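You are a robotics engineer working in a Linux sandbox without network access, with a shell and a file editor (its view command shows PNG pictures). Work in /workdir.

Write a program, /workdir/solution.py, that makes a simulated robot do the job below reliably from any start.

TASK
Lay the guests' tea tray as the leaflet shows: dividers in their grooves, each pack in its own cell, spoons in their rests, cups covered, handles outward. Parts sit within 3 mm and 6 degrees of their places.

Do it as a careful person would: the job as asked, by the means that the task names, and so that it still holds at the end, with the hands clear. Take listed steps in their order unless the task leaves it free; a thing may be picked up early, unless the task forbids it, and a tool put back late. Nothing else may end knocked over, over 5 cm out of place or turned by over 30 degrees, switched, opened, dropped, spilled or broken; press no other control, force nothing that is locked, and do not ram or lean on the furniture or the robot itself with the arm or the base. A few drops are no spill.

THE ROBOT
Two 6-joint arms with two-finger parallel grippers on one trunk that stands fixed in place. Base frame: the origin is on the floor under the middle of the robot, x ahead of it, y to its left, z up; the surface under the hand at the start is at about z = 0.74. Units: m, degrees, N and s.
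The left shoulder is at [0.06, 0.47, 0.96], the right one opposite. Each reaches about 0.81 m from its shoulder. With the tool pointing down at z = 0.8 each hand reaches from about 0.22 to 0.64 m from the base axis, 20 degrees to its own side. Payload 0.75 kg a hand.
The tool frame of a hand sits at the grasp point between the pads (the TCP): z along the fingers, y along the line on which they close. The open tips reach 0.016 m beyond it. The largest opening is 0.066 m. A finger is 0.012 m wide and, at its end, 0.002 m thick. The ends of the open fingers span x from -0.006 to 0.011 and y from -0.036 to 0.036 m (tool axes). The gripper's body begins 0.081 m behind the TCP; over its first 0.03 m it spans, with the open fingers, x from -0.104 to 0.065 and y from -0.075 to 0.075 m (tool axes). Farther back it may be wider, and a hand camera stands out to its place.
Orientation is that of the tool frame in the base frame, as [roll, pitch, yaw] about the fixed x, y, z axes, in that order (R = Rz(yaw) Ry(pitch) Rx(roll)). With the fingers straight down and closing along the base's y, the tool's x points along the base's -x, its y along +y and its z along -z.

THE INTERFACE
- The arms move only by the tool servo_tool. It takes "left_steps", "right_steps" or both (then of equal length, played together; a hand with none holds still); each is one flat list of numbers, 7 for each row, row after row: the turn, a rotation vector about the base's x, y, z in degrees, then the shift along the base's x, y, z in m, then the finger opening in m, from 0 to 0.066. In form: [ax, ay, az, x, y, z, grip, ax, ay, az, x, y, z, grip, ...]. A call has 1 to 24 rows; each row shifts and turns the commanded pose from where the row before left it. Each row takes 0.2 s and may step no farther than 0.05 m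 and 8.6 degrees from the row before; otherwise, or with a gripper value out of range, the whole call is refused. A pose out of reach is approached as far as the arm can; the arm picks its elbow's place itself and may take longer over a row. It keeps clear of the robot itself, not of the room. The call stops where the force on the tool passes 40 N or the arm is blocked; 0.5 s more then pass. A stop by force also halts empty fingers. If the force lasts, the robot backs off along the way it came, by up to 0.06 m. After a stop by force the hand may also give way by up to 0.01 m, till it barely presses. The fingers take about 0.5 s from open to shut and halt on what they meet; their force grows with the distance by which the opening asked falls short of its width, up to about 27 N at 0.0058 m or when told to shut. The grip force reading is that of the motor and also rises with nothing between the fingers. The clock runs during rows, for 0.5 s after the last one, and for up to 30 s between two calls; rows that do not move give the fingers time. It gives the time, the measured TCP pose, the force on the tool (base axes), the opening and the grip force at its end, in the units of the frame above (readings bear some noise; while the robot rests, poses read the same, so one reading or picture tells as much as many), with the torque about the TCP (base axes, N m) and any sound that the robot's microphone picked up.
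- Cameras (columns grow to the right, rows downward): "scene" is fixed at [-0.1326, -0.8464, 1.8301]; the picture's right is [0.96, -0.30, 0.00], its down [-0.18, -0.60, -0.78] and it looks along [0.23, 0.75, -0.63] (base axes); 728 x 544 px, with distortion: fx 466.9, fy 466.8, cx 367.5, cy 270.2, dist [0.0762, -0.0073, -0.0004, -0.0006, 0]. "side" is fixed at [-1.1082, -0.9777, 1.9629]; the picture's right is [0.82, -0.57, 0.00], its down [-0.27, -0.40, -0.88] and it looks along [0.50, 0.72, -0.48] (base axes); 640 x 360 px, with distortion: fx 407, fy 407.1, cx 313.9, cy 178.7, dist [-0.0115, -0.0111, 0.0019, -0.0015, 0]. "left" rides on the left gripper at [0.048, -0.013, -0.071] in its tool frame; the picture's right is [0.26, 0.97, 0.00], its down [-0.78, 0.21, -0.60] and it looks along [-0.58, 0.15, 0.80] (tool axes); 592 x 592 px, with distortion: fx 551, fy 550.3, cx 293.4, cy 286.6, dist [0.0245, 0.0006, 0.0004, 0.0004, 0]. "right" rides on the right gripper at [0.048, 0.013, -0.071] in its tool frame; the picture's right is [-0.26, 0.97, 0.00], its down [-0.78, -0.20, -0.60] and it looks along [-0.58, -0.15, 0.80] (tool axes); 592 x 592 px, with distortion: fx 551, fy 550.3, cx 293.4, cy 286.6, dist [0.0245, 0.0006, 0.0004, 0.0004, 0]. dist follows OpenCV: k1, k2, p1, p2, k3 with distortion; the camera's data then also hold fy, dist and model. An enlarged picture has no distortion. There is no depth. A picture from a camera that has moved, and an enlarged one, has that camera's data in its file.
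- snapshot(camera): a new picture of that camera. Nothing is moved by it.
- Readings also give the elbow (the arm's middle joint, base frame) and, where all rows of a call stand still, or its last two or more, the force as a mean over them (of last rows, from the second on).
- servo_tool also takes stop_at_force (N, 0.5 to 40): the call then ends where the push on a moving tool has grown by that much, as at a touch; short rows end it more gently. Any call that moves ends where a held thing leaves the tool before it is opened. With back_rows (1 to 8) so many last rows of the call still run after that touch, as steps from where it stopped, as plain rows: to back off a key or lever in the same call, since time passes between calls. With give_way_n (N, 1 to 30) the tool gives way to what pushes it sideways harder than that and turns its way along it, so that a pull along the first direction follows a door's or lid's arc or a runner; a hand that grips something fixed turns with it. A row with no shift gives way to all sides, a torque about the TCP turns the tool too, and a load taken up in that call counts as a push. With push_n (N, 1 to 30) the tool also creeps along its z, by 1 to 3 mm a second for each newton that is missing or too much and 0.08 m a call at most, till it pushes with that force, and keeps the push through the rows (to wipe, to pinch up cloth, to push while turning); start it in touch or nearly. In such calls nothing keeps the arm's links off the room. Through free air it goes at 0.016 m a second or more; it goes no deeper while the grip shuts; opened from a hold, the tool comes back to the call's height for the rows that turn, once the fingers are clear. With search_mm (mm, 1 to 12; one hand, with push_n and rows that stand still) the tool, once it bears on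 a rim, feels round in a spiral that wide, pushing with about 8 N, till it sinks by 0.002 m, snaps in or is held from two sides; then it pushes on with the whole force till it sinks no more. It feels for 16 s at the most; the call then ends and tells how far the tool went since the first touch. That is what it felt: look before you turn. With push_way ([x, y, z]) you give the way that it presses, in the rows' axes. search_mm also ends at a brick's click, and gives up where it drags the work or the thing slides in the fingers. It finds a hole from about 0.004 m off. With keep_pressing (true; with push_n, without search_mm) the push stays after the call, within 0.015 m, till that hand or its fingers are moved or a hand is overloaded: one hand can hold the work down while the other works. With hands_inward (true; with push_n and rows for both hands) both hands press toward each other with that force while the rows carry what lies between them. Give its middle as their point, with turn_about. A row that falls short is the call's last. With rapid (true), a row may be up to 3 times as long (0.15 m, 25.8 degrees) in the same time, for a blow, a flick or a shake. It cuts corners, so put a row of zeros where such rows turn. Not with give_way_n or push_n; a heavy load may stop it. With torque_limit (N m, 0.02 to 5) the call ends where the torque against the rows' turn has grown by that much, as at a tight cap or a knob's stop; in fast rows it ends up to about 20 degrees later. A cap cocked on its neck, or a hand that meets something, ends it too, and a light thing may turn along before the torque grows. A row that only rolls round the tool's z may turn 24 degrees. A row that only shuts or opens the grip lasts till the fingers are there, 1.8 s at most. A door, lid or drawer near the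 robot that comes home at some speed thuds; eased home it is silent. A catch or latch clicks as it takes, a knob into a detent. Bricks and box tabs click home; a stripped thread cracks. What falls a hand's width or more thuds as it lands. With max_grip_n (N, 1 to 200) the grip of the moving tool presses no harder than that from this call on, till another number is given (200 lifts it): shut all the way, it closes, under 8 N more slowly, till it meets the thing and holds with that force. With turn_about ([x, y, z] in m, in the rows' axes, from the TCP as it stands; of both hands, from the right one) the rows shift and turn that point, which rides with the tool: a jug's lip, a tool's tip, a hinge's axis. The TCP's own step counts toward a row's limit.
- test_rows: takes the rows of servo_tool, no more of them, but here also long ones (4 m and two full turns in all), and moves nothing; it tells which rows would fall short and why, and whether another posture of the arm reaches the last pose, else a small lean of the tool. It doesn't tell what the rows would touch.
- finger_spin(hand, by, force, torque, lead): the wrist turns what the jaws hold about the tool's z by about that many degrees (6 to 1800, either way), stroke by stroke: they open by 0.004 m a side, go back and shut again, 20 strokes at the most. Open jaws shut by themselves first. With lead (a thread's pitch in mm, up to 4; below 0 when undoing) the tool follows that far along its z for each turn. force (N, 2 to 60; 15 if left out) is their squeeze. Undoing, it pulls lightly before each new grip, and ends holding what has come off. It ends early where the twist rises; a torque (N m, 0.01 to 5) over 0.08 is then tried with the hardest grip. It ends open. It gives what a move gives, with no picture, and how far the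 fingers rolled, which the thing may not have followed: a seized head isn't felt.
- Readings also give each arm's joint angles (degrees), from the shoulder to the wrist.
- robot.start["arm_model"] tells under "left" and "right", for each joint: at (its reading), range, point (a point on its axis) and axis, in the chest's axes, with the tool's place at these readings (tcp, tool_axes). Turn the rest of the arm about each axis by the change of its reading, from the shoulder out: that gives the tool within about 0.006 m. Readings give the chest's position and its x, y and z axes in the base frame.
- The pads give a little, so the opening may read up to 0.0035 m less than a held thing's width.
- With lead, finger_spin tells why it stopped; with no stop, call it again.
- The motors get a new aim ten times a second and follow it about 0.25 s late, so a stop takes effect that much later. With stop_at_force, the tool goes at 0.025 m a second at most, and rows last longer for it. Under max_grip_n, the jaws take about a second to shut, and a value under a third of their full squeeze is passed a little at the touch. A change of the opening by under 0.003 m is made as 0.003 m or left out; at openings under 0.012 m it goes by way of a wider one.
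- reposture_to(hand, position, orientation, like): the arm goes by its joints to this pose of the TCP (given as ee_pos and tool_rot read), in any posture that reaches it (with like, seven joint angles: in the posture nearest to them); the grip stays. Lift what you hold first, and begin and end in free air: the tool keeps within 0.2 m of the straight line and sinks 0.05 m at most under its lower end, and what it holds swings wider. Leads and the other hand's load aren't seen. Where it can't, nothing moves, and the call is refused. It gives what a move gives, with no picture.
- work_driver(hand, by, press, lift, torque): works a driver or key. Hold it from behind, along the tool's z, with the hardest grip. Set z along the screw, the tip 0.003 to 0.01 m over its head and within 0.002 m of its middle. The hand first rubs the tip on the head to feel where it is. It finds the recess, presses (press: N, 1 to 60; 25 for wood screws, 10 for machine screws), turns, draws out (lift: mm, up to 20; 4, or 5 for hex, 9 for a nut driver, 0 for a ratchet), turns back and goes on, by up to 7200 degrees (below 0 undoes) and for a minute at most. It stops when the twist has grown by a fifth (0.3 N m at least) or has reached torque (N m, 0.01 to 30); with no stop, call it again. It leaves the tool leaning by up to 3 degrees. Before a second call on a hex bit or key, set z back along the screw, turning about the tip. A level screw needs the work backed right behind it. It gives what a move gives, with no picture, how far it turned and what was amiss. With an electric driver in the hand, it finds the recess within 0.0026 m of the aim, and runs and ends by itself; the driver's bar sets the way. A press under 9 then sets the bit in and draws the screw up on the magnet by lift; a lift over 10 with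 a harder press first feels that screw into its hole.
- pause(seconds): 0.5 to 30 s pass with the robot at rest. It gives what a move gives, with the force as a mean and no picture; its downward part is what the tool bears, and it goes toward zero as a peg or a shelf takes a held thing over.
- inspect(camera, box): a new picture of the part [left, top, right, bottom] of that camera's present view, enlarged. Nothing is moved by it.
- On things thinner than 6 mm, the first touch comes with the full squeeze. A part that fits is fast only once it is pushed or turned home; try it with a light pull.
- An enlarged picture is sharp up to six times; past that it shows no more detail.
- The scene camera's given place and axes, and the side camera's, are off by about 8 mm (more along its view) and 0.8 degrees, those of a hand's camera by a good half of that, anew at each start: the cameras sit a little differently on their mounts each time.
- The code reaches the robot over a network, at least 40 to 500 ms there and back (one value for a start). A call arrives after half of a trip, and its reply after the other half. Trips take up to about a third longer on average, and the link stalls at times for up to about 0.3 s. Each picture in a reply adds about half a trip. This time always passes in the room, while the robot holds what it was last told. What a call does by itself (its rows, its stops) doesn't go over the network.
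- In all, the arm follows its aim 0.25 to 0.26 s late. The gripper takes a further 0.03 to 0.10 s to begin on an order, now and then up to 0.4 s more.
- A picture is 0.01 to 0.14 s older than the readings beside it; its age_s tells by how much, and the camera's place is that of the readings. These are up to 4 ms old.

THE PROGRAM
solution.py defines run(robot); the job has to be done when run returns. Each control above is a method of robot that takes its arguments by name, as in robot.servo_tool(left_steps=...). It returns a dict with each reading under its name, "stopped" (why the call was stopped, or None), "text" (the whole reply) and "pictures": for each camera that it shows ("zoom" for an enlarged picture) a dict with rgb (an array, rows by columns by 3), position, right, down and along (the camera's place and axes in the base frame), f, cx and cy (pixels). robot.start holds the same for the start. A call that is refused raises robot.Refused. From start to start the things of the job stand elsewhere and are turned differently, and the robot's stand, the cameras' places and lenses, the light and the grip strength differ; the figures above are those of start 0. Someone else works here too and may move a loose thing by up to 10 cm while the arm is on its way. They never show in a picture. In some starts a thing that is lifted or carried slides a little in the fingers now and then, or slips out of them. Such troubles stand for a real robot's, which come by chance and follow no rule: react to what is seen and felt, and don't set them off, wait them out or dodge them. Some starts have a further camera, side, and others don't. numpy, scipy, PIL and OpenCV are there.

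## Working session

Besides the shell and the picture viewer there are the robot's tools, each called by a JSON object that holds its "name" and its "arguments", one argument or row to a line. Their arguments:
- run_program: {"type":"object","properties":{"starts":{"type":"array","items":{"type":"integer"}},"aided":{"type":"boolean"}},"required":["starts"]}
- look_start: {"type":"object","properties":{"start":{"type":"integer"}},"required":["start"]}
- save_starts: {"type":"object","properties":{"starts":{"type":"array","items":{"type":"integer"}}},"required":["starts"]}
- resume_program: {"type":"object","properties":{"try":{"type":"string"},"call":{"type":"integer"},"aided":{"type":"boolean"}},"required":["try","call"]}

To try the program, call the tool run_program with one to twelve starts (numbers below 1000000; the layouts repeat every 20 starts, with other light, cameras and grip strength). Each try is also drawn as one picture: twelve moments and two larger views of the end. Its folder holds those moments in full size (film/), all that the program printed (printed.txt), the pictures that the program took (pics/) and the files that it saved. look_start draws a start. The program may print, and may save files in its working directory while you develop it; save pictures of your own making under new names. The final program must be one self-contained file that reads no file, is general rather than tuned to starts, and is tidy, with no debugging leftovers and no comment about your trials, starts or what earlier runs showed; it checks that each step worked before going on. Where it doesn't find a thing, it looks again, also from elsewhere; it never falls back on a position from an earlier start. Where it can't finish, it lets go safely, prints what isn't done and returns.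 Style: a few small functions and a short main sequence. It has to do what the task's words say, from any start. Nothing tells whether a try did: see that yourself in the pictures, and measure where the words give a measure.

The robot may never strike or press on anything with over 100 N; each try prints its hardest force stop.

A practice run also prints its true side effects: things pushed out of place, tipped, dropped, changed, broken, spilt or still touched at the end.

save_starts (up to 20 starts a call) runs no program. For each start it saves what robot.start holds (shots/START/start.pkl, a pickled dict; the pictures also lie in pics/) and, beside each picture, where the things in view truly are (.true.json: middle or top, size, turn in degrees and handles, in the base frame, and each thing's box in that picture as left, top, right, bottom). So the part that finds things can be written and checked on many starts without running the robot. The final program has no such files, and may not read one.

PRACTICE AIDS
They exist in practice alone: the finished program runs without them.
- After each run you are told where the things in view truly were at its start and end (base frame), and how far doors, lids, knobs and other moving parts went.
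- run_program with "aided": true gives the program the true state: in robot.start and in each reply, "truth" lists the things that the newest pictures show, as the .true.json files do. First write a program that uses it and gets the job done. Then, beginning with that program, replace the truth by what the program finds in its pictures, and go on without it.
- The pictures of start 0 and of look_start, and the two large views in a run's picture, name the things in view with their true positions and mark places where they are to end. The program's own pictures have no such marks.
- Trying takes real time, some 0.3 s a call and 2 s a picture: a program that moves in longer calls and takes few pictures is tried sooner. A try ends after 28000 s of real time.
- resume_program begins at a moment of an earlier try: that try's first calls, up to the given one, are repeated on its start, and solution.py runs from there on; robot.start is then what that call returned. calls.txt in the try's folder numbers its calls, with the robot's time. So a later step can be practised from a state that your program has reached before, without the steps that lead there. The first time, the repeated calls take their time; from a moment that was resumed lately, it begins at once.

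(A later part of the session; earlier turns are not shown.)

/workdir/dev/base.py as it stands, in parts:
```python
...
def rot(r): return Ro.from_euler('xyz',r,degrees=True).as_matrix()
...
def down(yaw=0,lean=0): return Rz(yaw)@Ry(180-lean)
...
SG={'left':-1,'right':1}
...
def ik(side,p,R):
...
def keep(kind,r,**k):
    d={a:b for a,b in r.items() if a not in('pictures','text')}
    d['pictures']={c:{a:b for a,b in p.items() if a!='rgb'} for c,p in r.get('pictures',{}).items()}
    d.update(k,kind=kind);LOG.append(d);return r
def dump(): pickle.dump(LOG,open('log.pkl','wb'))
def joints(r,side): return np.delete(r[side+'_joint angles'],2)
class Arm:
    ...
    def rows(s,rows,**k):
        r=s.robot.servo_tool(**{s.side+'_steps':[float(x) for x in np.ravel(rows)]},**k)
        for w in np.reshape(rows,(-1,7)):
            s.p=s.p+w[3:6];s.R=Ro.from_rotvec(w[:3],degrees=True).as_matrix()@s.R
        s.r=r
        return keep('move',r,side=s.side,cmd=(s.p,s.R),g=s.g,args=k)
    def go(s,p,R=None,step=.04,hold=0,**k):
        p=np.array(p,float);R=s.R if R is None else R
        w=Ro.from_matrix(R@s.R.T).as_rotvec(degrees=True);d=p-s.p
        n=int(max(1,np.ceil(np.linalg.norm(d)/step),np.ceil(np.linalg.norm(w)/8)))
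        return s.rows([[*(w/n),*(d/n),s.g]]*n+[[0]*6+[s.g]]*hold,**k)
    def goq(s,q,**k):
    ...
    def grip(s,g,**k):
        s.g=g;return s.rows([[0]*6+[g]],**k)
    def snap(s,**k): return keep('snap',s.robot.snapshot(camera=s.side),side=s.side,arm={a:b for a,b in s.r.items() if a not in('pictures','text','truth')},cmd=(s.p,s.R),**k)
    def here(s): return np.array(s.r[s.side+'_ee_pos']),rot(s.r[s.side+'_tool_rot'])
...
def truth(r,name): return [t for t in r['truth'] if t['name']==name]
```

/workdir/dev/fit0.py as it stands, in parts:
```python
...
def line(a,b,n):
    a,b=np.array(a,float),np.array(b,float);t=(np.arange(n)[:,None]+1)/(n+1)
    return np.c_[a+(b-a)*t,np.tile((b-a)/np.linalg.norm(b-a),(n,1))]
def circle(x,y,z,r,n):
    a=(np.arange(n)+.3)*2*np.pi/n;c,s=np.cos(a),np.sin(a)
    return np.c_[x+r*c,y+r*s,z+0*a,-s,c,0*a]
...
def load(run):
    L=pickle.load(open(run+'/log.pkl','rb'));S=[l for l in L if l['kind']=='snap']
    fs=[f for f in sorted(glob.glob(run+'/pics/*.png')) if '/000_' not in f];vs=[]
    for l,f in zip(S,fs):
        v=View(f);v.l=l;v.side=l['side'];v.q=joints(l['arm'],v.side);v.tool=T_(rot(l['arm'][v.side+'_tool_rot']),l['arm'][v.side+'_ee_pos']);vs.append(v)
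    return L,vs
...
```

View /workdir/tmp/m.png

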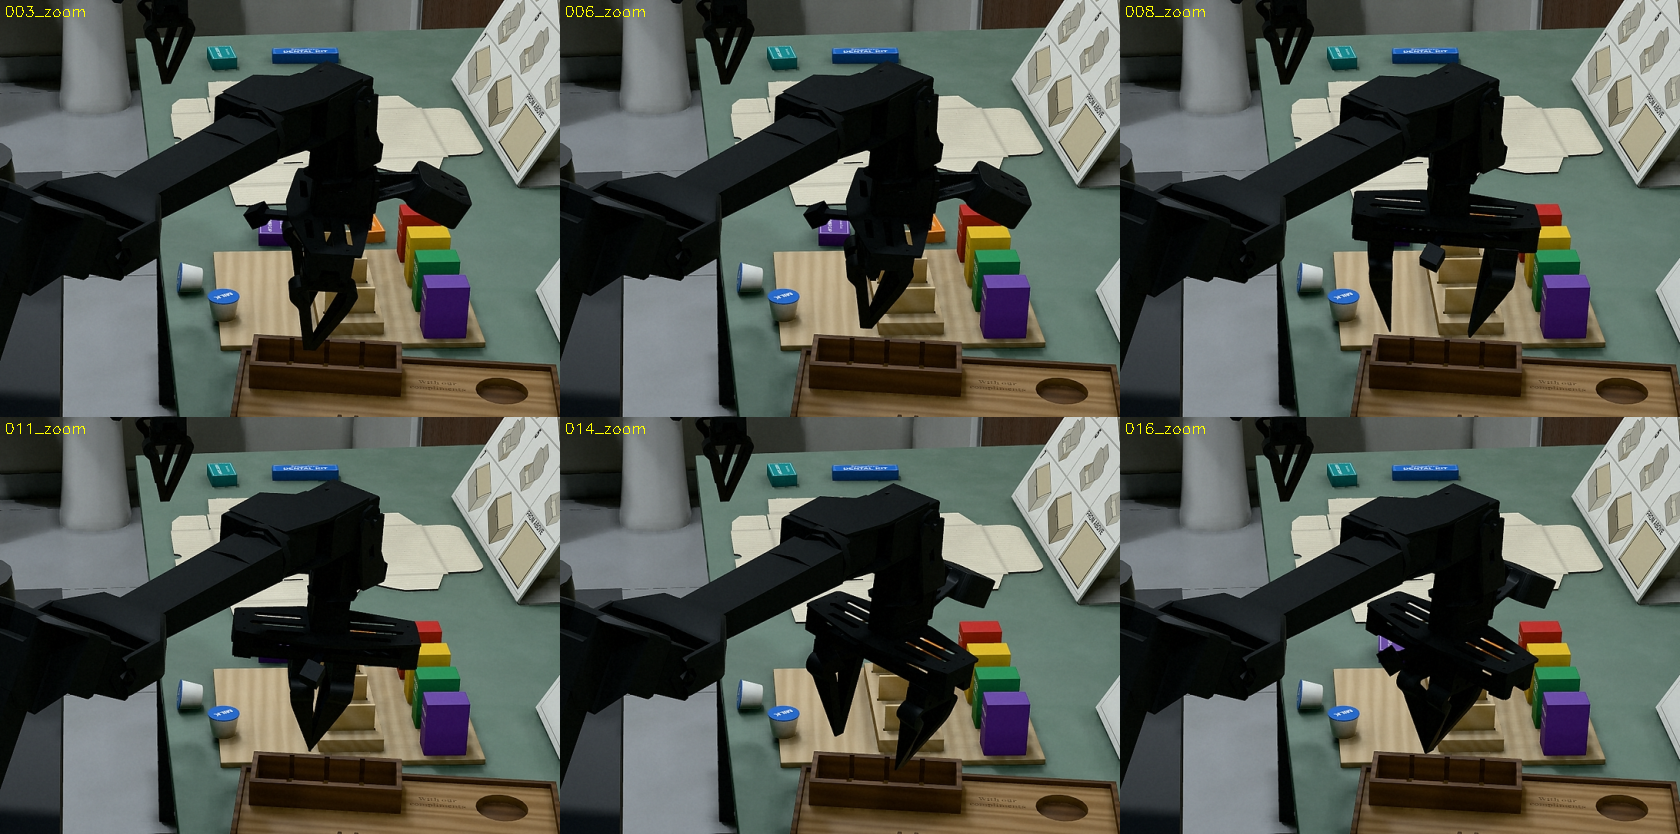

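```bash
cd /workdir; head -20 runs/005*/printed.txt; cat > dev/e2.py <<'E'
def run(robot):
    A={s:Arm(robot,s) for s in SG};keep('start',robot.start);L,R=A['left'],A['right']
    R.go([.3,-.4,1.05],down())
    L.go([.45,.15,.9],down())
    def rd(): return ik('left',*L.here())
    q0=ik('left',L.p,L.R);p0=L.p.copy()
    def show(t): print(t,((L.p-p0)*1000).round(1),((L.here()[0]-p0)*1000).round(1),(rd()-q0).round(2),L.r['left_tool_rot'],L.r['left_ft_force'],L.r['time_s'])
    show('arr')
    for i in range(5): L.rows([[0]*6+[.066]]);show('zero')
    for i in range(3): L.r=robot.pause(seconds=1);show('pause')
    for ax in range(3):
      for sg,n in((1,6),(-1,10)):
        for i in range(n): L.go(L.p+np.eye(3)[ax]*.001*sg);show('s%d'%ax)
      L.go(p0)
    for i in range(6):
        L.go(p0+[0,0,.03]);L.go(p0);show('down')
    for i in range(3):
        L.go(p0+[0,0,.03]);L.go(p0,step=.003);show('slow')
    dump()
E
cat dev/base.py dev/e2.py > solution.py
```

```text
step 0.2 [-0.08 -0.54  1.62  0.28 -0.65 -0.13] [-4.8, 3.8, -0.2]
step 0.4 [ 0.2  -0.41  1.61  0.48 -0.4   0.12] [-2.7, 3.4, 0.5]
step 0.6 [ 0.45 -0.36  1.61  0.7  -0.39  0.33] [0.3, -0.7, 1.6]
step 0.8 [ 0.68 -0.02  1.67  0.83  0.06  0.52] [-0.4, 1.5, 1.5]
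step 1.0 [0.92 0.1  1.86 0.91 0.1  0.65] [-0.1, 0.6, 1.7]
step 1.2 [1.09 0.35 2.18 1.07 0.37 1.27] [-0.5, -0.1, 1.1]
step 1.4 [1.22 0.47 2.6  1.43 0.46 1.21] [0.4, -1.2, 1.2]
step 1.6 [1.51 0.77 2.74 1.59 0.73 1.45] [-3.3, 2.1, 0.9]
step 1.8 [1.58 0.87 2.87 1.75 0.78 1.58] [-0.8, 1.2, 0.9]
step 1.6 [1.66 0.94 2.97 1.69 0.95 1.66] [-2.4, 2.0, 0.3]
step 1.4 [1.62 1.02 2.8  1.53 1.05 1.54] [-1.8, 1.3, -0.6]
step 1.2 [1.37 0.96 2.85 1.37 0.37 1.34] [0.8, -0.3, -1.4]
step 1.0 [1.14 0.96 2.76 1.29 0.24 1.23] [-1.1, 0.8, -0.4]
step 0.8 [0.87 0.97 2.03 1.2  0.19 1.01] [-1.1, 2.3, -1.3]
step 0.6 [0.7  0.91 1.98 0.84 0.09 0.91] [0.2, -0.7, -0.2]
step 0.4 [0.57 0.97 1.63 0.46 0.02 0.46] [2.5, -2.0, -0.6]
step 0.2 [ 0.31  0.93  1.66  0.38 -0.46  0.22] [4.1, -3.7, -2.1]
step 0.0 [ 0.03  0.87  1.31  0.32 -0.54  0.06] [3.2, -2.6, -1.2]
step -0.2 [-0.13  0.9   0.98  0.32 -0.52 -0.09] [2.1, -0.9, -1.6]
step -0.4 [-0.36  0.53  1.    0.05 -0.89 -0.17] [2.2, -2.0, -1.5]
```

{"name": "run_program", "arguments": {
  "starts": [6]
}}

```text
start 6: the program ran to its end; ended at 81 s after 79 calls; force stops 0; side effects: none; picture: runs/006_start6/film.png
truly, at the start (base frame, m): tea tray middle [0.378, 0.139, 0.765], turned -90.0 degrees; divider middle [0.423, 0.532, 0.772], turned -93.0 degrees; divider middle [0.418, 0.458, 0.772], turned -93.0 degrees; divider middle [0.414, 0.383, 0.772], turned -93.0 degrees; green tea pack middle [0.551, 0.417, 0.781], turned -9.0 degrees; breakfast tea pack middle [0.529, 0.547, 0.781], turned -93.0 degrees; coffee pack middle [0.574, 0.34, 0.779], turned 108.0 degrees; sugar pack middle [0.525, 0.483, 0.781], turned -93.0 degrees; tea cup middle [0.565, -0.121, 0.781], turned -99.0 degrees; cup cover middle [0.43, -0.287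, 0.762], turned 82.0 degrees; coffee spoon middle [0.345, -0.098, 0.761], turned -97.0 degrees; tea cup middle [0.527, -0.261, 0.781], turned 4.0 degrees; cup cover middle [0.317, -0.305, 0.762], turned 40.0 degrees; milk portion middle [0.295, 0.407, 0.762], turned -5.0 degrees; coffee spoon middle [0.339, -0.153, 0.761], turned -97.0 degrees; sealed water bottle middle [0.443, -0.161, 0.819], turned -97.0 degrees
truly, at the end (base frame, m): tea tray middle [0.378, 0.139, 0.765], turned -90.0 degrees; divider middle [0.423, 0.532, 0.772], turned -93.0 degrees; divider middle [0.418, 0.458, 0.772], turned -93.0 degrees; divider middle [0.414, 0.383, 0.772], turned -93.0 degrees; green tea pack middle [0.551, 0.417, 0.781], turned -9.0 degrees; breakfast tea pack middle [0.529, 0.547, 0.781], turned -93.0 degrees; coffee pack middle [0.574, 0.34, 0.779], turned 108.0 degrees; sugar pack middle [0.525, 0.483, 0.781], turned -93.0 degrees; tea cup middle [0.565, -0.121, 0.781], turned -99.0 degrees; cup cover middle [0.43, -0.287, 0.762], turned 82.0 degrees; milk portion middle [0.31, 0.561, 0.762], turned 111.0 degrees; coffee spoon middle [0.345, -0.098, 0.761], turned -97.0 degrees; tea cup middle [0.527, -0.261, 0.781], turned 4.0 degrees; cup cover middle [0.317, -0.305, 0.762], turned 40.0 degrees; milk portion middle [0.295, 0.407, 0.762], turned -5.0 degrees; coffee spoon middle [0.339, -0.153, 0.761], turned -97.0 degrees
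0. 0. 4.] [-2.4  0.5 -3.2] [ 0.16  0.24  0.22 -0.07  0.25  0.27] [179.5, -0.5, -179.9] [2.6, -1.9, -0.5] 47.5
s2 [0. 0. 5.] [-2.5  0.8 -3.3] [ 0.11  0.25  0.23 -0.    0.31  0.11] [179.5, -0.6, -180.0] [3.7, -2.2, -0.7] 48.4
s2 [0. 0. 6.] [-2.5  0.9 -3.2] [ 0.1   0.23  0.24 -0.    0.31  0.1 ] [179.5, -0.6, -180.0] [3.0, -1.6, -2.4] 49.3
s2 [0. 0. 5.] [-2.5  0.9 -3.1] [ 0.1   0.22  0.23 -0.    0.33  0.1 ] [179.5, -0.6, -180.0] [3.2, -2.7, -0.6] 50.2
s2 [0. 0. 4.] [-2.5  1.  -3. ] [ 0.09  0.2   0.24 -0.    0.33  0.09] [179.5, -0.6, -180.0] [1.4, -1.6, 0.0] 51.1
s2 [0. 0. 3.] [-2.2  0.8 -2.9] [0.09 0.17 0.28 0.01 0.19 0.08] [179.6, -0.5, -180.0] [2.7, -2.6, -0.8] 52.0
s2 [0. 0. 2.] [-2.   0.6 -2.9] [ 0.11  0.17  0.28 -0.06  0.12  0.13] [179.6, -0.4, -180.0] [1.7, -1.2, 0.6] 52.9
s2 [0. 0. 1.] [-2.   0.7 -2.9] [ 0.1   0.16  0.3  -0.06  0.11  0.22] [179.6, -0.4, -179.9] [1.0, -0.3, 0.8] 53.8
s2 [0. 0. 0.] [-1.8  0.5 -3.3] [ 0.1   0.04  0.59 -0.03 -0.34  0.2 ] [179.8, -0.2, -179.9] [1.8, -1.5, 0.7] 54.7
s2 [ 0.  0. -1.] [-1.7  0.4 -3.4] [ 0.1   0.07  0.55 -0.03 -0.34  0.21] [179.8, -0.2, -179.9] [1.9, -1.6, 1.3] 55.6
s2 [ 0.  0. -2.] [-1.4  0.2 -3.4] [ 0.09  0.05  0.59 -0.01 -0.5   0.19] [179.9, -0.1, -179.9] [1.8, -1.6, 1.5] 56.5
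s2 [ 0.  0. -3.] [-0.9  0.2 -3.7] [ 0.08  0.09  0.58 -0.08 -0.6   0.2 ] [179.9, 0.0, -179.9] [1.4, -0.7, 1.3] 57.4
s2 [ 0.  0. -4.] [-1.3  0.4 -5.5] [ 0.09  0.1   0.91 -0.08 -0.95  0.21] [179.9, 0.0, -179.9] [2.7, -1.0, 0.4] 58.2
down [0. 0. 0.] [ 0.3 -0.4  4.9] [ 0.02 -0.53 -0.05 -0.02  0.08  0.13] [-179.7, 0.4, -179.9] [1.0, 1.1, 2.0] 60.9
down [0. 0. 0.] [ 0.6 -0.8  4.5] [ 0.04 -0.41 -0.18 -0.02  0.09  0.14] [-179.7, 0.4, -179.9] [0.9, 0.1, 1.1] 62.7
down [0. 0. 0.] [-0.5  0.6  1.6] [ 0.   -0.41  0.39 -0.05 -0.2   0.12] [-179.9, 0.2, -179.9] [0.9, -0.1, 1.2] 64.5
down [0. 0. 0.] [-0.8  1.   2.6] [-0.02 -0.76  0.81 -0.02 -0.55  0.08] [-179.7, 0.4, -179.9] [-0.1, -0.7, 1.5] 66.3
down [0. 0. 0.] [0.3 0.2 4.7] [-0.03 -0.6   0.11 -0.02 -0.01  0.07] [-179.7, 0.4, -179.9] [1.1, -0.6, 1.1] 68.1
down [0. 0. 0.] [-0.7  0.9  3.8] [-0.04 -0.64  0.37  0.03 -0.01  0.05] [-179.8, 0.2, -179.9] [0.3, -1.1, 1.5] 69.9
slow [0. 0. 0.] [0.1 0.3 4. ] [-0.02 -0.61  0.26 -0.02 -0.16  0.08] [-179.7, 0.4, -179.9] [-0.2, -0.8, 1.6] 73.7
slow [0. 0. 0.] [0.1 0.1 5.1] [-0.01 -0.64  0.1  -0.02  0.04  0.1 ] [-179.7, 0.4, -179.9] [0.9, -0.2, 1.7] 77.5
slow [0. 0. 0.] [-0.3  0.5  4.5] [-0.01 -0.62  0.19 -0.04  0.07  0.1 ] [-179.8, 0.3, -179.9] [0.2, -0.4, 1.7] 81.2
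```

```bash
cd /workdir; cat runs/006*/printed.txt | tr -s ' ' | head -48
```

```text
arr [0. 0. 0.] [-5.6 1.1 0.9] [ 0.33 -0.78 1.18 -0.04 0.02 0.53] [179.7, -0.3, -179.8] [-3.8, 3.2, 0.4] 4.0
zero [0. 0. 0.] [-5.1 0.7 0.9] [ 0.32 -0.75 1.13 -0.03 -0.1 0.53] [179.8, -0.2, -179.8] [-3.9, 2.6, 0.9] 4.9
zero [0. 0. 0.] [-4.9 0.5 0.9] [ 0.32 -0.69 1.03 -0.03 -0.05 0.53] [179.8, -0.2, -179.8] [-3.2, 2.7, -0.4] 5.7
zero [0. 0. 0.] [-4.7 0.4 0.9] [ 0.32 -0.65 0.95 -0.03 -0.02 0.52] [179.8, -0.2, -179.8] [-3.4, 2.3, 0.0] 6.6
zero [0. 0. 0.] [-4.6 0.4 1. ] [ 0.31 -0.64 0.91 -0.03 0.01 0.52] [179.8, -0.2, -179.8] [-2.1, 2.5, -0.2] 7.5
zero [0. 0. 0.] [-4.5 0.3 1. ] [ 0.31 -0.61 0.86 -0.03 0.03 0.52] [179.8, -0.2, -179.8] [-3.3, 2.6, 0.4] 8.4
pause [0. 0. 0.] [-4.3 0.1 0.8] [ 0.34 -0.6 0.88 -0.09 -0.08 0.56] [179.8, -0.1, -179.8] [-2.6, 2.0, -0.1] 10.1
pause [0. 0. 0.] [-4.1 -0. 0.8] [ 0.3 -0.6 0.88 -0.01 -0.14 0.51] [179.9, -0.1, -179.8] [-1.9, 1.8, -0.4] 11.8
pause [0. 0. 0.] [-4. -0. 0.8] [ 0.29 -0.58 0.85 -0.01 -0.13 0.5 ] [179.9, -0.1, -179.8] [-3.2, 1.6, 0.7] 13.5
s0 [1. 0. 0.] [-2.3 -0.4 0.9] [ 0.2 -0.37 0.46 0. -0.09 0.3 ] [180.0, 0.0, -179.9] [-4.5, 3.6, -0.9] 14.4
s0 [2. 0. 0.] [-1.3 0.3 0.3] [ 0.07 -0.26 0.4 0. -0.14 0.17] [180.0, 0.0, -179.9] [-3.7, 3.0, -0.1] 15.3
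s0 [3. 0. 0.] [-0.4 -0.2 0.3] [ 0.05 -0.05 0.04 0. 0.02 0.15] [180.0, 0.0, -179.9] [-2.7, 3.2, -0.3] 16.2
s0 [4. 0. 0.] [0.8 0.1 1. ] [-0.07 0.06 -0.3 0. 0.24 0.03] [180.0, 0.0, -179.9] [-4.8, 3.1, -0.3] 17.1
s0 [5. 0. 0.] [1.3 0.1 0.7] [-0.1 0.16 -0.41 -0. 0.26 -0. ] [180.0, 0.0, -179.9] [-3.7, 2.4, 0.6] 18.0
s0 [6. 0. 0.] [ 3.3 -0.4 0.6] [-0.2 0.55 -1.09 0. 0.53 -0.1 ] [180.0, 0.0, -179.9] [-4.6, 3.1, -0.9] 18.9
s0 [5. 0. 0.] [ 3.4 -0.3 0.6] [-0.22 0.56 -1.09 -0. 0.53 -0.12] [180.0, 0.0, -179.9] [0.1, -0.5, 0.6] 19.8
s0 [4. 0. 0.] [ 3.1 -0. 0.1] [-0.22 0.6 -1.06 -0.01 0.61 -0.11] [179.9, -0.1, -179.9] [1.9, -0.8, 1.2] 20.6
s0 [3. 0. 0.] [ 2.9 -0.1 0. ] [-0.19 0.59 -1.02 -0.01 0.58 -0.09] [179.9, -0.1, -179.9] [0.9, -1.0, 1.2] 21.5
s0 [2. 0. 0.] [ 1.1 0.9 -3. ] [-0.14 0.53 -0.34 -0.04 0.23 -0.03] [179.7, -0.3, -179.9] [3.2, -1.7, 0.4] 22.4
s0 [1. 0. 0.] [ 0.9 1.7 -4.1] [-0.19 0.56 -0.17 -0.06 0.17 -0.08] [179.6, -0.4, -179.9] [3.0, -3.1, 0.4] 23.3
s0 [0. 0. 0.] [ 0.1 2.3 -5.4] [-0.21 0.59 0.05 -0.01 0.15 -0.11] [179.5, -0.6, -179.9] [3.9, -2.7, 1.1] 24.2
s0 [-1. 0. 0.] [-0.7 3. -6.7] [-0.21 0.55 0.38 -0.02 -0. -0. ] [179.4, -0.7, -179.8] [3.7, -3.2, 0.0] 25.1
s0 [-2. 0. 0.] [-1.8 2.3 -7.3] [-0.07 0.5 0.58 -0.02 -0.16 0.14] [179.4, -0.7, -179.8] [4.6, -3.3, 0.6] 26.0
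s0 [-3. 0. 0.] [-3.4 2.6 -9.2] [ 0.03 0.52 0.92 -0.04 -0.24 0.24] [179.2, -0.9, -179.8] [4.6, -3.3, -0.6] 26.9
s0 [-4. 0. 0.] [-4.1 2.7 -9.8] [ 0.08 0.44 1.19 -0.04 -0.43 0.28] [179.2, -0.9, -179.8] [4.8, -4.2, -0.5] 27.8
s1 [0. 1. 0.] [-3.2 1.9 -8.6] [ 0.1 0.45 0.92 -0.1 -0.39 0.32] [179.3, -0.7, -179.8] [1.0, -0.5, -0.6] 29.6
s1 [0. 2. 0.] [-3.2 1.9 -8.4] [ 0.1 0.44 0.9 -0.1 -0.36 0.22] [179.3, -0.7, -179.9] [1.9, -1.7, -1.1] 30.5
s1 [0. 3. 0.] [-2.8 2.6 -8.4] [-0.02 0.37 1.03 -0.02 -0.48 0.08] [179.4, -0.7, -179.9] [2.7, -2.0, -1.1] 31.4
s1 [0. 4. 0.] [-2. 4.2 -8.8] [-0.21 0.41 1.03 -0.04 -0.38 -0.11] [179.3, -0.8, -179.9] [4.5, -3.8, -0.5] 32.2
s1 [0. 5. 0.] [-1.8 4.6 -8.8] [-0.26 0.39 1.07 -0.04 -0.4 -0.16] [179.3, -0.8, -179.9] [4.9, -2.8, -0.9] 33.1
s1 [0. 6. 0.] [ -3. 6.5 -10.7] [-0.33 0.28 1.66 -0.07 -0.59 -0.22] [179.1, -1.0, -179.9] [4.6, -4.0, -0.6] 34.0
s1 [0. 5. 0.] [ -2.9 6.6 -10.6] [-0.35 0.27 1.64 -0.07 -0.57 -0.24] [179.1, -1.0, -179.9] [3.4, -2.3, -0.7] 34.9
s1 [0. 4. 0.] [ -2.8 6.5 -10.3] [-0.35 0.28 1.56 -0.07 -0.5 -0.23] [179.1, -1.0, -179.9] [-0.4, 0.0, -2.6] 35.8
s1 [0. 3. 0.] [-2. 5.9 -9.2] [-0.39 0.27 1.36 0.02 -0.49 -0.3 ] [179.3, -0.9, -179.9] [-0.8, 0.5, -2.0] 36.7
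s1 [0. 2. 0.] [-0.7 4.7 -7.1] [-0.36 0.25 0.98 -0.01 -0.45 -0.16] [179.5, -0.6, -179.8] [-1.8, 1.3, -0.6] 37.6
s1 [0. 1. 0.] [-1. 3.8 -6.4] [-0.26 0.28 0.79 -0.01 -0.29 -0.06] [179.5, -0.6, -179.8] [-1.4, 1.6, -2.1] 38.5
s1 [0. 0. 0.] [-0.9 3.7 -6.2] [-0.26 0.29 0.72 -0.01 -0.23 -0.06] [179.5, -0.6, -179.8] [-1.6, 1.8, -1.3] 39.4
s1 [ 0. -1. 0.] [-0.9 2.5 -5.1] [-0.13 0.23 0.62 -0.06 -0.28 0.08] [179.6, -0.4, -179.8] [-1.8, 2.0, -1.3] 40.4
s1 [ 0. -2. 0.] [-1.4 1. -4. ] [ 0.03 0.18 0.48 -0.04 -0.24 0.24] [179.7, -0.3, -179.8] [-2.7, 2.5, -0.9] 41.2
s1 [ 0. -3. 0.] [-1.3 0.8 -3.8] [ 0.04 0.21 0.39 -0.04 -0.18 0.25] [179.7, -0.3, -179.8] [-3.3, 3.4, -1.1] 42.1
s1 [ 0. -4. 0.] [-1.1 -0.7 -2.4] [ 0.15 0.26 0.03 -0.03 -0. 0.36] [179.8, -0.2, -179.8] [-3.8, 2.1, -1.0] 43.0
s2 [0. 0. 1.] [-1.9 -0. -3.1] [ 0.16 0.28 0.13 -0.05 0.16 0.27] [179.6, -0.4, -179.9] [2.8, -2.3, 0.4] 44.8
s2 [0. 0. 2.] [-1.9 0.1 -3.1] [ 0.15 0.27 0.15 -0.05 0.15 0.26] [179.6, -0.4, -179.9] [1.3, -2.0, -1.9] 45.7
s2 [0. 0. 3.] [-2. 0.3 -3.1] [ 0.14 0.22 0.23 -0.06 0.11 0.25] [179.6, -0.4, -179.9] [1.6, -2.0, -0.4] 46.6
s2 [0. 0. 4.] [-2.4 0.5 -3.2] [ 0.16 0.24 0.22 -0.07 0.25 0.27] [179.5, -0.5, -179.9] [2.6, -1.9, -0.5] 47.5
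s2 [0. 0. 5.] [-2.5 0.8 -3.3] [ 0.11 0.25 0.23 -0. 0.31 0.11] [179.5, -0.6, -180.0] [3.7, -2.2, -0.7] 48.4
s2 [0. 0. 6.] [-2.5 0.9 -3.2] [ 0.1 0.23 0.24 -0. 0.31 0.1 ] [179.5, -0.6, -180.0] [3.0, -1.6, -2.4] 49.3
s2 [0. 0. 5.] [-2.5 0.9 -3.1] [ 0.1 0.22 0.23 -0. 0.33 0.1 ] [179.5, -0.6, -180.0] [3.2, -2.7, -0.6] 50.2
```

```bash
cd /workdir; cat > dev/e2.py <<'E'
def run(robot):
    A={s:Arm(robot,s) for s in SG};keep('start',robot.start);L,R=A['left'],A['right']
    R.go([.3,-.4,1.05],down())
    L.go([.45,.15,.9],down())
    q=ik('left',L.p,L.R)
    for st,n in ((.06,50),(-.06,70),(.25,20),(-.25,20),(.01,30)):
        for i in range(n):
            q=q+st*np.array([1,1,-1,1,1,1]);L.goq(q)
    dump()
E
cat dev/base.py dev/e2.py > solution.py
cat > dev/plot.py <<'E'
import cv2,numpy as np
def plot(panels,out='tmp/m.png',w=1400,h=210):
    ims=[]
    for name,ys in panels:
        im=np.full((h,w,3),255,np.uint8);lo=min(np.min(y) for y in ys);hi=max(np.max(y) for y in ys)+1e-9
        st=10**np.floor(np.log10((hi-lo)/2));st*=5 if (hi-lo)/st>12 else 1
        for g in np.arange(np.ceil(lo/st),hi/st)*st:
            v=int((hi-g)/(hi-lo)*(h-20)+10);cv2.line(im,(0,v),(w,v),(220,220,220));cv2.putText(im,f'{g:.3g}',(0,v),0,.4,(0,0,0))
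        for y,c in zip(ys,[(255,0,0),(0,0,255),(0,150,0),(0,0,0)]):
            P=np.c_[np.linspace(40,w-5,len(y)),(hi-np.array(y))/(hi-lo)*(h-20)+10].astype(np.int32)
            cv2.polylines(im,[P],False,c)
            for p in P: cv2.circle(im,tuple(p),2,c,-1)
        cv2.putText(im,name,(60,15),0,.5,(0,0,0));ims.append(im)
    cv2.imwrite(out,np.vstack(ims))
E
cat > dev/f4.py <<'E'
from base import *
from plot import plot
import glob
L=pickle.load(open(sorted(glob.glob('runs/*/log.pkl'))[-1],'rb'))[2:]
C=np.array([ik('left',*l['cmd']) for l in L]);M=np.array([ik('left',np.array(l['left_ee_pos']),rot(l['left_tool_rot'])) for l in L]);J=np.array([joints(l,'left') for l in L])
plot([(f'j{i}',[C[:,i]-C[0,i],M[:,i]-C[0,i]]) for i in (0,1,2,4,5)])
E
```

```text
(no output)
```

{"name": "run_program", "arguments": {
  "starts": [6],
  "aided": true
}}

```text
start 6: the program ran to its end; ended at 175 s after 192 calls; force stops 0; side effects: none; picture: runs/007_start6/film.png
truly, at the start (base frame, m): tea tray middle [0.378, 0.139, 0.765], turned -90.0 degrees; divider middle [0.423, 0.532, 0.772], turned -93.0 degrees; divider middle [0.418, 0.458, 0.772], turned -93.0 degrees; divider middle [0.414, 0.383, 0.772], turned -93.0 degrees; green tea pack middle [0.551, 0.417, 0.781], turned -9.0 degrees; breakfast tea pack middle [0.529, 0.547, 0.781], turned -93.0 degrees; coffee pack middle [0.574, 0.34, 0.779], turned 108.0 degrees; sugar pack middle [0.525, 0.483, 0.781], turned -93.0 degrees; tea cup middle [0.565, -0.121, 0.781], turned -99.0 degrees; cup cover middle [0.43, -0.287, 0.762], turned 82.0 degrees; coffee spoon middle [0.345, -0.098, 0.761], turned -97.0 degrees; tea cup middle [0.527, -0.261, 0.781], turned 4.0 degrees; cup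 cover middle [0.317, -0.305, 0.762], turned 40.0 degrees; milk portion middle [0.295, 0.407, 0.762], turned -5.0 degrees; coffee spoon middle [0.339, -0.153, 0.761], turned -97.0 degrees; sealed water bottle middle [0.443, -0.161, 0.819], turned -97.0 degrees
truly, at the end (base frame, m): tea tray middle [0.378, 0.139, 0.765], turned -90.0 degrees; divider middle [0.423, 0.532, 0.772], turned -93.0 degrees; divider middle [0.418, 0.458, 0.772], turned -93.0 degrees; divider middle [0.414, 0.383, 0.772], turned -93.0 degrees; green tea pack middle [0.551, 0.417, 0.781], turned -9.0 degrees; breakfast tea pack middle [0.529, 0.547, 0.781], turned -93.0 degrees; coffee pack middle [0.574, 0.34, 0.779], turned 108.0 degrees; sugar pack middle [0.525, 0.483, 0.781], turned -93.0 degrees; tea cup middle [0.565, -0.121, 0.781], turned -99.0 degrees; cup cover middle [0.43, -0.287, 0.762], turned 82.0 degrees; milk portion middle [0.31, 0.561, 0.762], turned 111.0 degrees; coffee spoon middle [0.345, -0.098, 0.761], turned -97.0 degrees; tea cup middle [0.527, -0.261, 0.781], turned 4.0 degrees; cup cover middle [0.317, -0.305, 0.762], turned 40.0 degrees; milk portion middle [0.295, 0.407, 0.762], turned -5.0 degrees; coffee spoon middle [0.339, -0.153, 0.761], turned -97.0 degrees
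```

```bash
cd /workdir; python3 dev/f4.py
```

```text
(no output)
```

View /workdir/tmp/m.png

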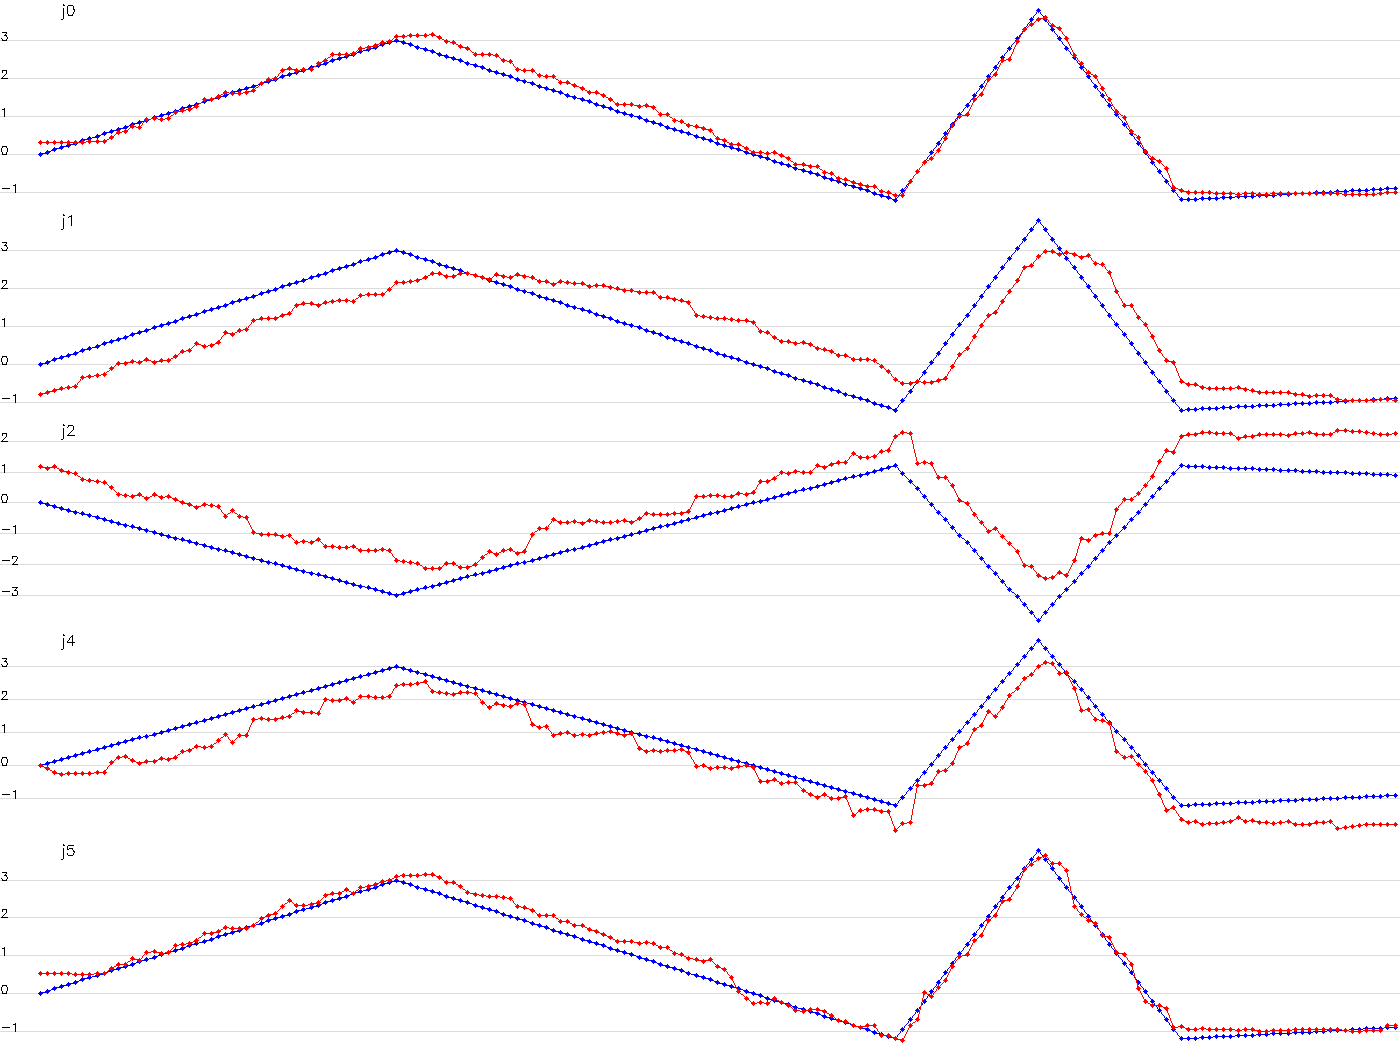

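```bash
cd /workdir; cat > dev/e2.py <<'E'
def run(robot):
    A={s:Arm(robot,s) for s in SG};keep('start',robot.start);L,R=A['left'],A['right']
    R.go([.3,-.4,1.05],down())
    L.go([.45,.2,.9],down())
    for st,rows,n,k in ((.0001,1,25,{}),(.0002,1,25,{}),(.0004,1,20,{}),(.001,1,20,{}),(.0001,10,20,{}),(.001,1,20,dict(stop_at_force=20)),(0,1,15,{})):
        for i in range(n):
            L.rows([[0,0,0,-st*.57,-st*.82,0,.066]]*rows,**k)
    dump()
E
cat dev/base.py dev/e2.py > solution.py
cat > dev/f4.py <<'E'
from base import *
from plot import plot
import glob
L=pickle.load(open(sorted(glob.glob('runs/*/log.pkl'))[-1],'rb'))[2:]
C=np.array([ik('left',*l['cmd']) for l in L]);M=np.array([ik('left',np.array(l['left_ee_pos']),rot(l['left_tool_rot'])) for l in L]);J=np.array([joints(l,'left') for l in L])
D=np.array([l['left_ee_pos']-l['cmd'][0] for l in L])*1000
plot([('j1 j2 j4',(M-C).T[[1,2,4]]),('j0 j3 j5',(M-C).T[[0,3,5]]),('tan rad z',[D@[-.57,-.82,0],D@[.82,-.57,0],D[:,2]]),('dt',[np.diff([0]+[l['time_s'] for l in L]).clip(0,3)])])
E
```

```text
(no output)
```

{"name": "run_program", "arguments": {
  "starts": [6],
  "aided": true
}}

```text
start 6: the program ran to its end; ended at 170 s after 147 calls; force stops 0; side effects: none; picture: runs/008_start6/film.png
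truly, at the start (base frame, m): tea tray middle [0.378, 0.139, 0.765], turned -90.0 degrees; divider middle [0.423, 0.532, 0.772], turned -93.0 degrees; divider middle [0.418, 0.458, 0.772], turned -93.0 degrees; divider middle [0.414, 0.383, 0.772], turned -93.0 degrees; green tea pack middle [0.551, 0.417, 0.781], turned -9.0 degrees; breakfast tea pack middle [0.529, 0.547, 0.781], turned -93.0 degrees; coffee pack middle [0.574, 0.34, 0.779], turned 108.0 degrees; sugar pack middle [0.525, 0.483, 0.781], turned -93.0 degrees; tea cup middle [0.565, -0.121, 0.781], turned -99.0 degrees; cup cover middle [0.43, -0.287, 0.762], turned 82.0 degrees; coffee spoon middle [0.345, -0.098, 0.761], turned -97.0 degrees; tea cup middle [0.527, -0.261, 0.781], turned 4.0 degrees; cup cover middle [0.317, -0.305, 0.762], turned 40.0 degrees; milk portion middle [0.295, 0.407, 0.762], turned -5.0 degrees; coffee spoon middle [0.339, -0.153, 0.761], turned -97.0 degrees; sealed water bottle middle [0.443, -0.161, 0.819], turned -97.0 degrees
truly, at the end (base frame, m): tea tray middle [0.378, 0.139, 0.765], turned -90.0 degrees; divider middle [0.423, 0.532, 0.772], turned -93.0 degrees; divider middle [0.418, 0.458, 0.772], turned -93.0 degrees; divider middle [0.414, 0.383, 0.772], turned -93.0 degrees; green tea pack middle [0.551, 0.417, 0.781], turned -9.0 degrees; breakfast tea pack middle [0.529, 0.547, 0.781], turned -93.0 degrees; coffee pack middle [0.574, 0.34, 0.779], turned 108.0 degrees; sugar pack middle [0.525, 0.483, 0.781], turned -93.0 degrees; tea cup middle [0.565, -0.121, 0.781], turned -99.0 degrees; cup cover middle [0.43, -0.287, 0.762], turned 82.0 degrees; milk portion middle [0.31, 0.561, 0.762], turned 111.0 degrees; coffee spoon middle [0.345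, -0.098, 0.761], turned -97.0 degrees; tea cup middle [0.527, -0.261, 0.781], turned 4.0 degrees; cup cover middle [0.317, -0.305, 0.762], turned 40.0 degrees; milk portion middle [0.295, 0.407, 0.762], turned -5.0 degrees; coffee spoon middle [0.339, -0.153, 0.761], turned -97.0 degrees
```

```bash
cd /workdir; python3 dev/f4.py
```

```text
(no output)
```

View /workdir/tmp/m.png

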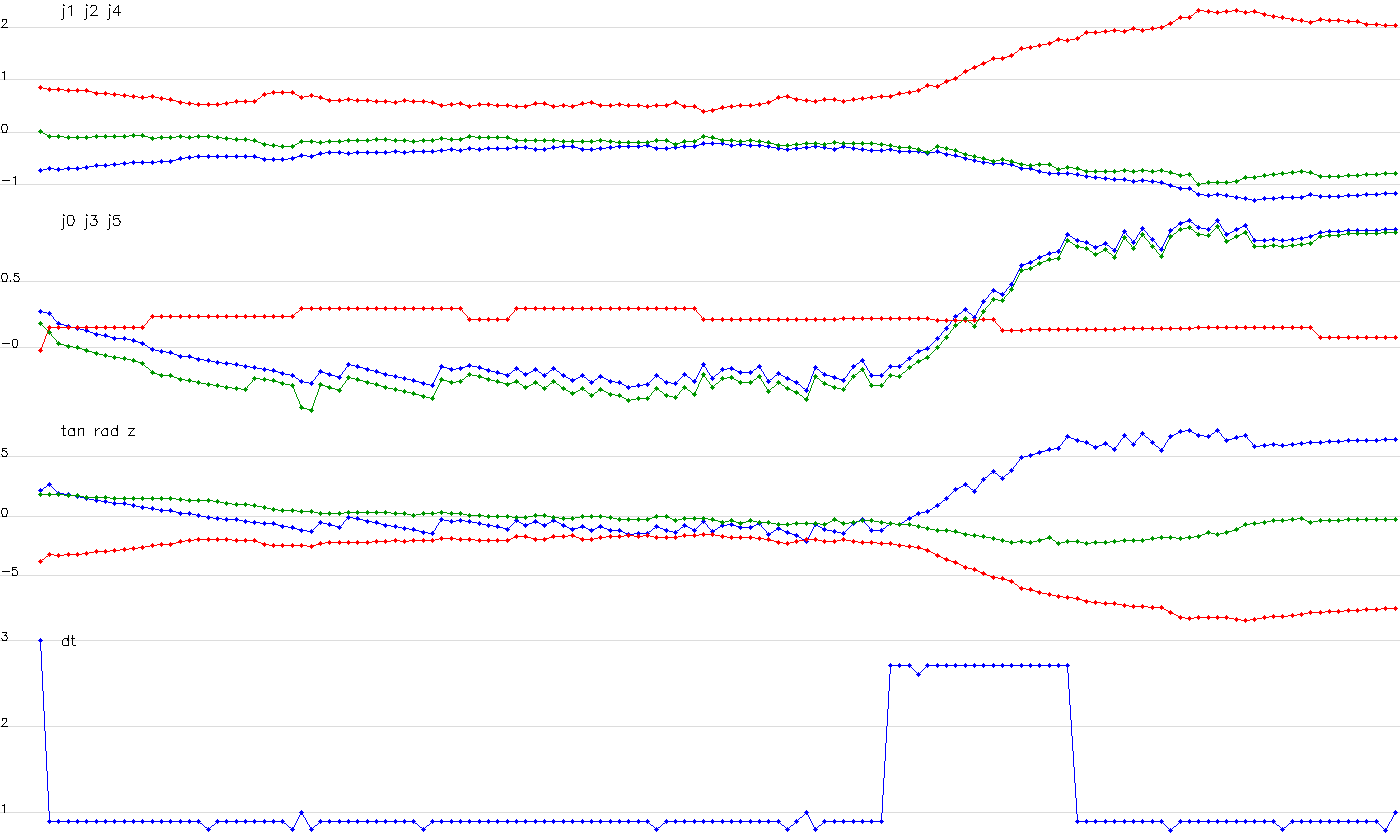

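```bash
cd /workdir
cat > dev/e3.py <<'E'
def run(robot):
    A={s:Arm(robot,s) for s in SG};keep('start',robot.start);L,R=A['left'],A['right']
    R.go([.3,-.4,1.05],down())
    def show(t):
        r=L.r=robot.pause(seconds=.5);print(t,L.p,r['left_ee_pos'],r['left_tool_rot'],r['left_width'],r['left_ft_force'],r['left_ft_torque'])
        r=L.snap();print('   ',truth(r,'tea tray'))
    L.g=.04
    L.go([.425,.2,.9],down(90))
    L.go([.425,.2,.79],step=.02,stop_at_force=10);show('down')
    L.grip(0);show('grip')
    for i in range(3):
        r=L.go(L.p+[.03,0,0],step=.005);print(r['stopped'],r['left_ft_force']);show('push')
    for a in (75,60,50):
        r=L.go(L.p+[0,-.025,0],down(a),step=.003);print(r['stopped'],r['left_ft_torque']);show('turn')
    for i in range(2):
        L.go(L.p+[0,0,.012],step=.003);show('lift')
    L.go(L.p-[0,0,.024],step=.003);L.grip(.04);L.go(L.p+[0,0,.15]);show('up')
    dump()
E
cat dev/base.py dev/e3.py > solution.py
```

```text
(no output)
```

{"name": "run_program", "arguments": {
  "starts": [6],
  "aided": true
}}

```text
start 6: the program ran to its end; ended at 51 s after 37 calls; force stops 0; side effects: none; picture: runs/009_start6/film.png
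truly, at the start (base frame, m): tea tray middle [0.378, 0.139, 0.765], turned -90.0 degrees; divider middle [0.423, 0.532, 0.772], turned -93.0 degrees; divider middle [0.418, 0.458, 0.772], turned -93.0 degrees; divider middle [0.414, 0.383, 0.772], turned -93.0 degrees; green tea pack middle [0.551, 0.417, 0.781], turned -9.0 degrees; breakfast tea pack middle [0.529, 0.547, 0.781], turned -93.0 degrees; coffee pack middle [0.574, 0.34, 0.779], turned 108.0 degrees; sugar pack middle [0.525, 0.483, 0.781], turned -93.0 degrees; tea cup middle [0.565, -0.121, 0.781], turned -99.0 degrees; cup cover middle [0.43, -0.287, 0.762], turned 82.0 degrees; coffee spoon middle [0.345, -0.098, 0.761], turned -97.0 degrees; tea cup middle [0.527, -0.261, 0.781], turned 4.0 degrees; cup cover middle [0.317, -0.305, 0.762], turned 40.0 degrees; milk portion middle [0.295, 0.407, 0.762], turned -5.0 degrees; coffee spoon middle [0.339, -0.153, 0.761], turned -97.0 degrees; sealed water bottle middle [0.443, -0.161, 0.819], turned -97.0 degrees
truly, at the end (base frame, m): tea tray middle [0.455, 0.109, 0.765], turned -114.0 degrees; divider middle [0.423, 0.532, 0.772], turned -93.0 degrees; divider middle [0.418, 0.458, 0.772], turned -93.0 degrees; divider middle [0.414, 0.383, 0.772], turned -93.0 degrees; green tea pack middle [0.551, 0.417, 0.781], turned -9.0 degrees; breakfast tea pack middle [0.529, 0.547, 0.781], turned -93.0 degrees; coffee pack middle [0.574, 0.34, 0.779], turned 108.0 degrees; sugar pack middle [0.525, 0.483, 0.781], turned -93.0 degrees; tea cup middle [0.561, -0.129, 0.781], turned -100.0 degrees; cup cover middle [0.425, -0.295, 0.762], turned 82.0 degrees; milk portion middle [0.31, 0.561, 0.762], turned 111.0 degrees; coffee spoon middle [0.342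, -0.105, 0.761], turned -97.0 degrees; tea cup middle [0.523, -0.269, 0.781], turned 3.0 degrees; cup cover middle [0.312, -0.312, 0.762], turned 40.0 degrees; milk portion middle [0.295, 0.407, 0.762], turned -5.0 degrees; coffee spoon middle [0.335, -0.16, 0.761], turned -97.0 degrees
 -90.0, 'tilt': 0, 'foot_top_z': [0.74, 0.79]}]
None [-9.5, 4.5, 6.3]
push [0.455 0.2   0.79 ] [0.4424, 0.195, 0.7928] [179.5, 1.5, -89.7] 0.0077 [-11.8, 4.3, 8.0] [-0.11, -0.14, 0.17]
    [{'name': 'tea tray', 'centre': [0.39, 0.137, 0.765], 'size': [0.34, 0.24, 0.05], 'yaw': -93.0, 'tilt': 0, 'foot_top_z': [0.74, 0.79]}]
None [-11.9, 3.8, 1.2]
push [0.485 0.2   0.79 ] [0.4677, 0.1897, 0.7927] [179.1, 1.6, -92.4] 0.0077 [-15.3, 3.8, 8.3] [0.0, -0.2, -0.17]
    [{'name': 'tea tray', 'centre': [0.412, 0.135, 0.765], 'size': [0.34, 0.24, 0.05], 'yaw': -97.0, 'tilt': 0, 'foot_top_z': [0.74, 0.79]}]
None [-15.2, 6.4, 8.4]
push [0.515 0.2   0.79 ] [0.4957, 0.1848, 0.7923] [179.0, 1.5, -93.8] 0.0079 [-15.4, 4.4, 8.2] [-0.06, -0.19, -0.33]
    [{'name': 'tea tray', 'centre': [0.438, 0.132, 0.765], 'size': [0.34, 0.24, 0.05], 'yaw': -99.0, 'tilt': 0, 'foot_top_z': [0.74, 0.79]}]
None [-0.09, -0.06, 0.44]
turn [0.515 0.175 0.79 ] [0.5094, 0.1798, 0.7923] [179.1, 1.3, -101.9] 0.0088 [-11.3, 7.3, 5.8] [-0.08, -0.07, 0.44]
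    [{'name': 'tea tray', 'centre': [0.45, 0.13, 0.765], 'size': [0.34, 0.24, 0.05], 'yaw': -102.0, 'tilt': 0, 'foot_top_z': [0.74, 0.79]}]
None [-0.11, -0.15, 0.57]
turn [0.515 0.15  0.79 ] [0.5209, 0.17, 0.7919] [179.4, 1.4, -114.8] 0.011 [-8.0, 9.7, 6.2] [0.03, -0.14, 0.48]
    [{'name': 'tea tray', 'centre': [0.458, 0.124, 0.765], 'size': [0.34, 0.24, 0.05], 'yaw': -105.0, 'tilt': 0, 'foot_top_z': [0.74, 0.79]}]
None [-0.06, -0.08, 0.63]
turn [0.515 0.125 0.79 ] [0.53, 0.155, 0.7916] [179.5, 1.5, -123.1] 0.0123 [-6.9, 11.4, 6.2] [-0.08, -0.01, 0.61]
    [{'name': 'tea tray', 'centre': [0.464, 0.115, 0.765], 'size': [0.34, 0.24, 0.05], 'yaw': -109.0, 'tilt': 0, 'foot_top_z': [0.74, 0.79]}]
lift [0.515 0.125 0.802] [0.5258, 0.15, 0.7925] [178.8, 1.5, -124.3] 0.0121 [-2.1, 6.3, -6.5] [-0.2, -0.25, 0.51]
    [{'name': 'tea tray', 'centre': [0.459, 0.112, 0.765], 'size': [0.34, 0.24, 0.05], 'yaw': -111.0, 'tilt': 0, 'foot_top_z': [0.74, 0.791]}]
lift [0.515 0.125 0.814] [0.5207, 0.1488, 0.7932] [177.7, 1.4, -124.7] 0.0121 [1.6, 2.8, -9.3] [0.03, -0.4, 0.59]
    [{'name': 'tea tray', 'centre': [0.453, 0.112, 0.766], 'size': [0.34, 0.24, 0.05], 'yaw': -112.0, 'tilt': 0, 'foot_top_z': [0.74, 0.792]}]
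up [0.515 0.125 0.94 ] [0.5127, 0.125, 0.9269] [178.8, 1.7, -123.8] 0.0398 [0.2, -0.6, -1.4] [-0.09, -0.08, -0.02]
    [{'name': 'tea tray', 'centre': [0.455, 0.109, 0.765], 'size': [0.34, 0.24, 0.05], 'yaw': -114.0, 'tilt': 0, 'foot_top_z': [0.74, 0.79]}]
```

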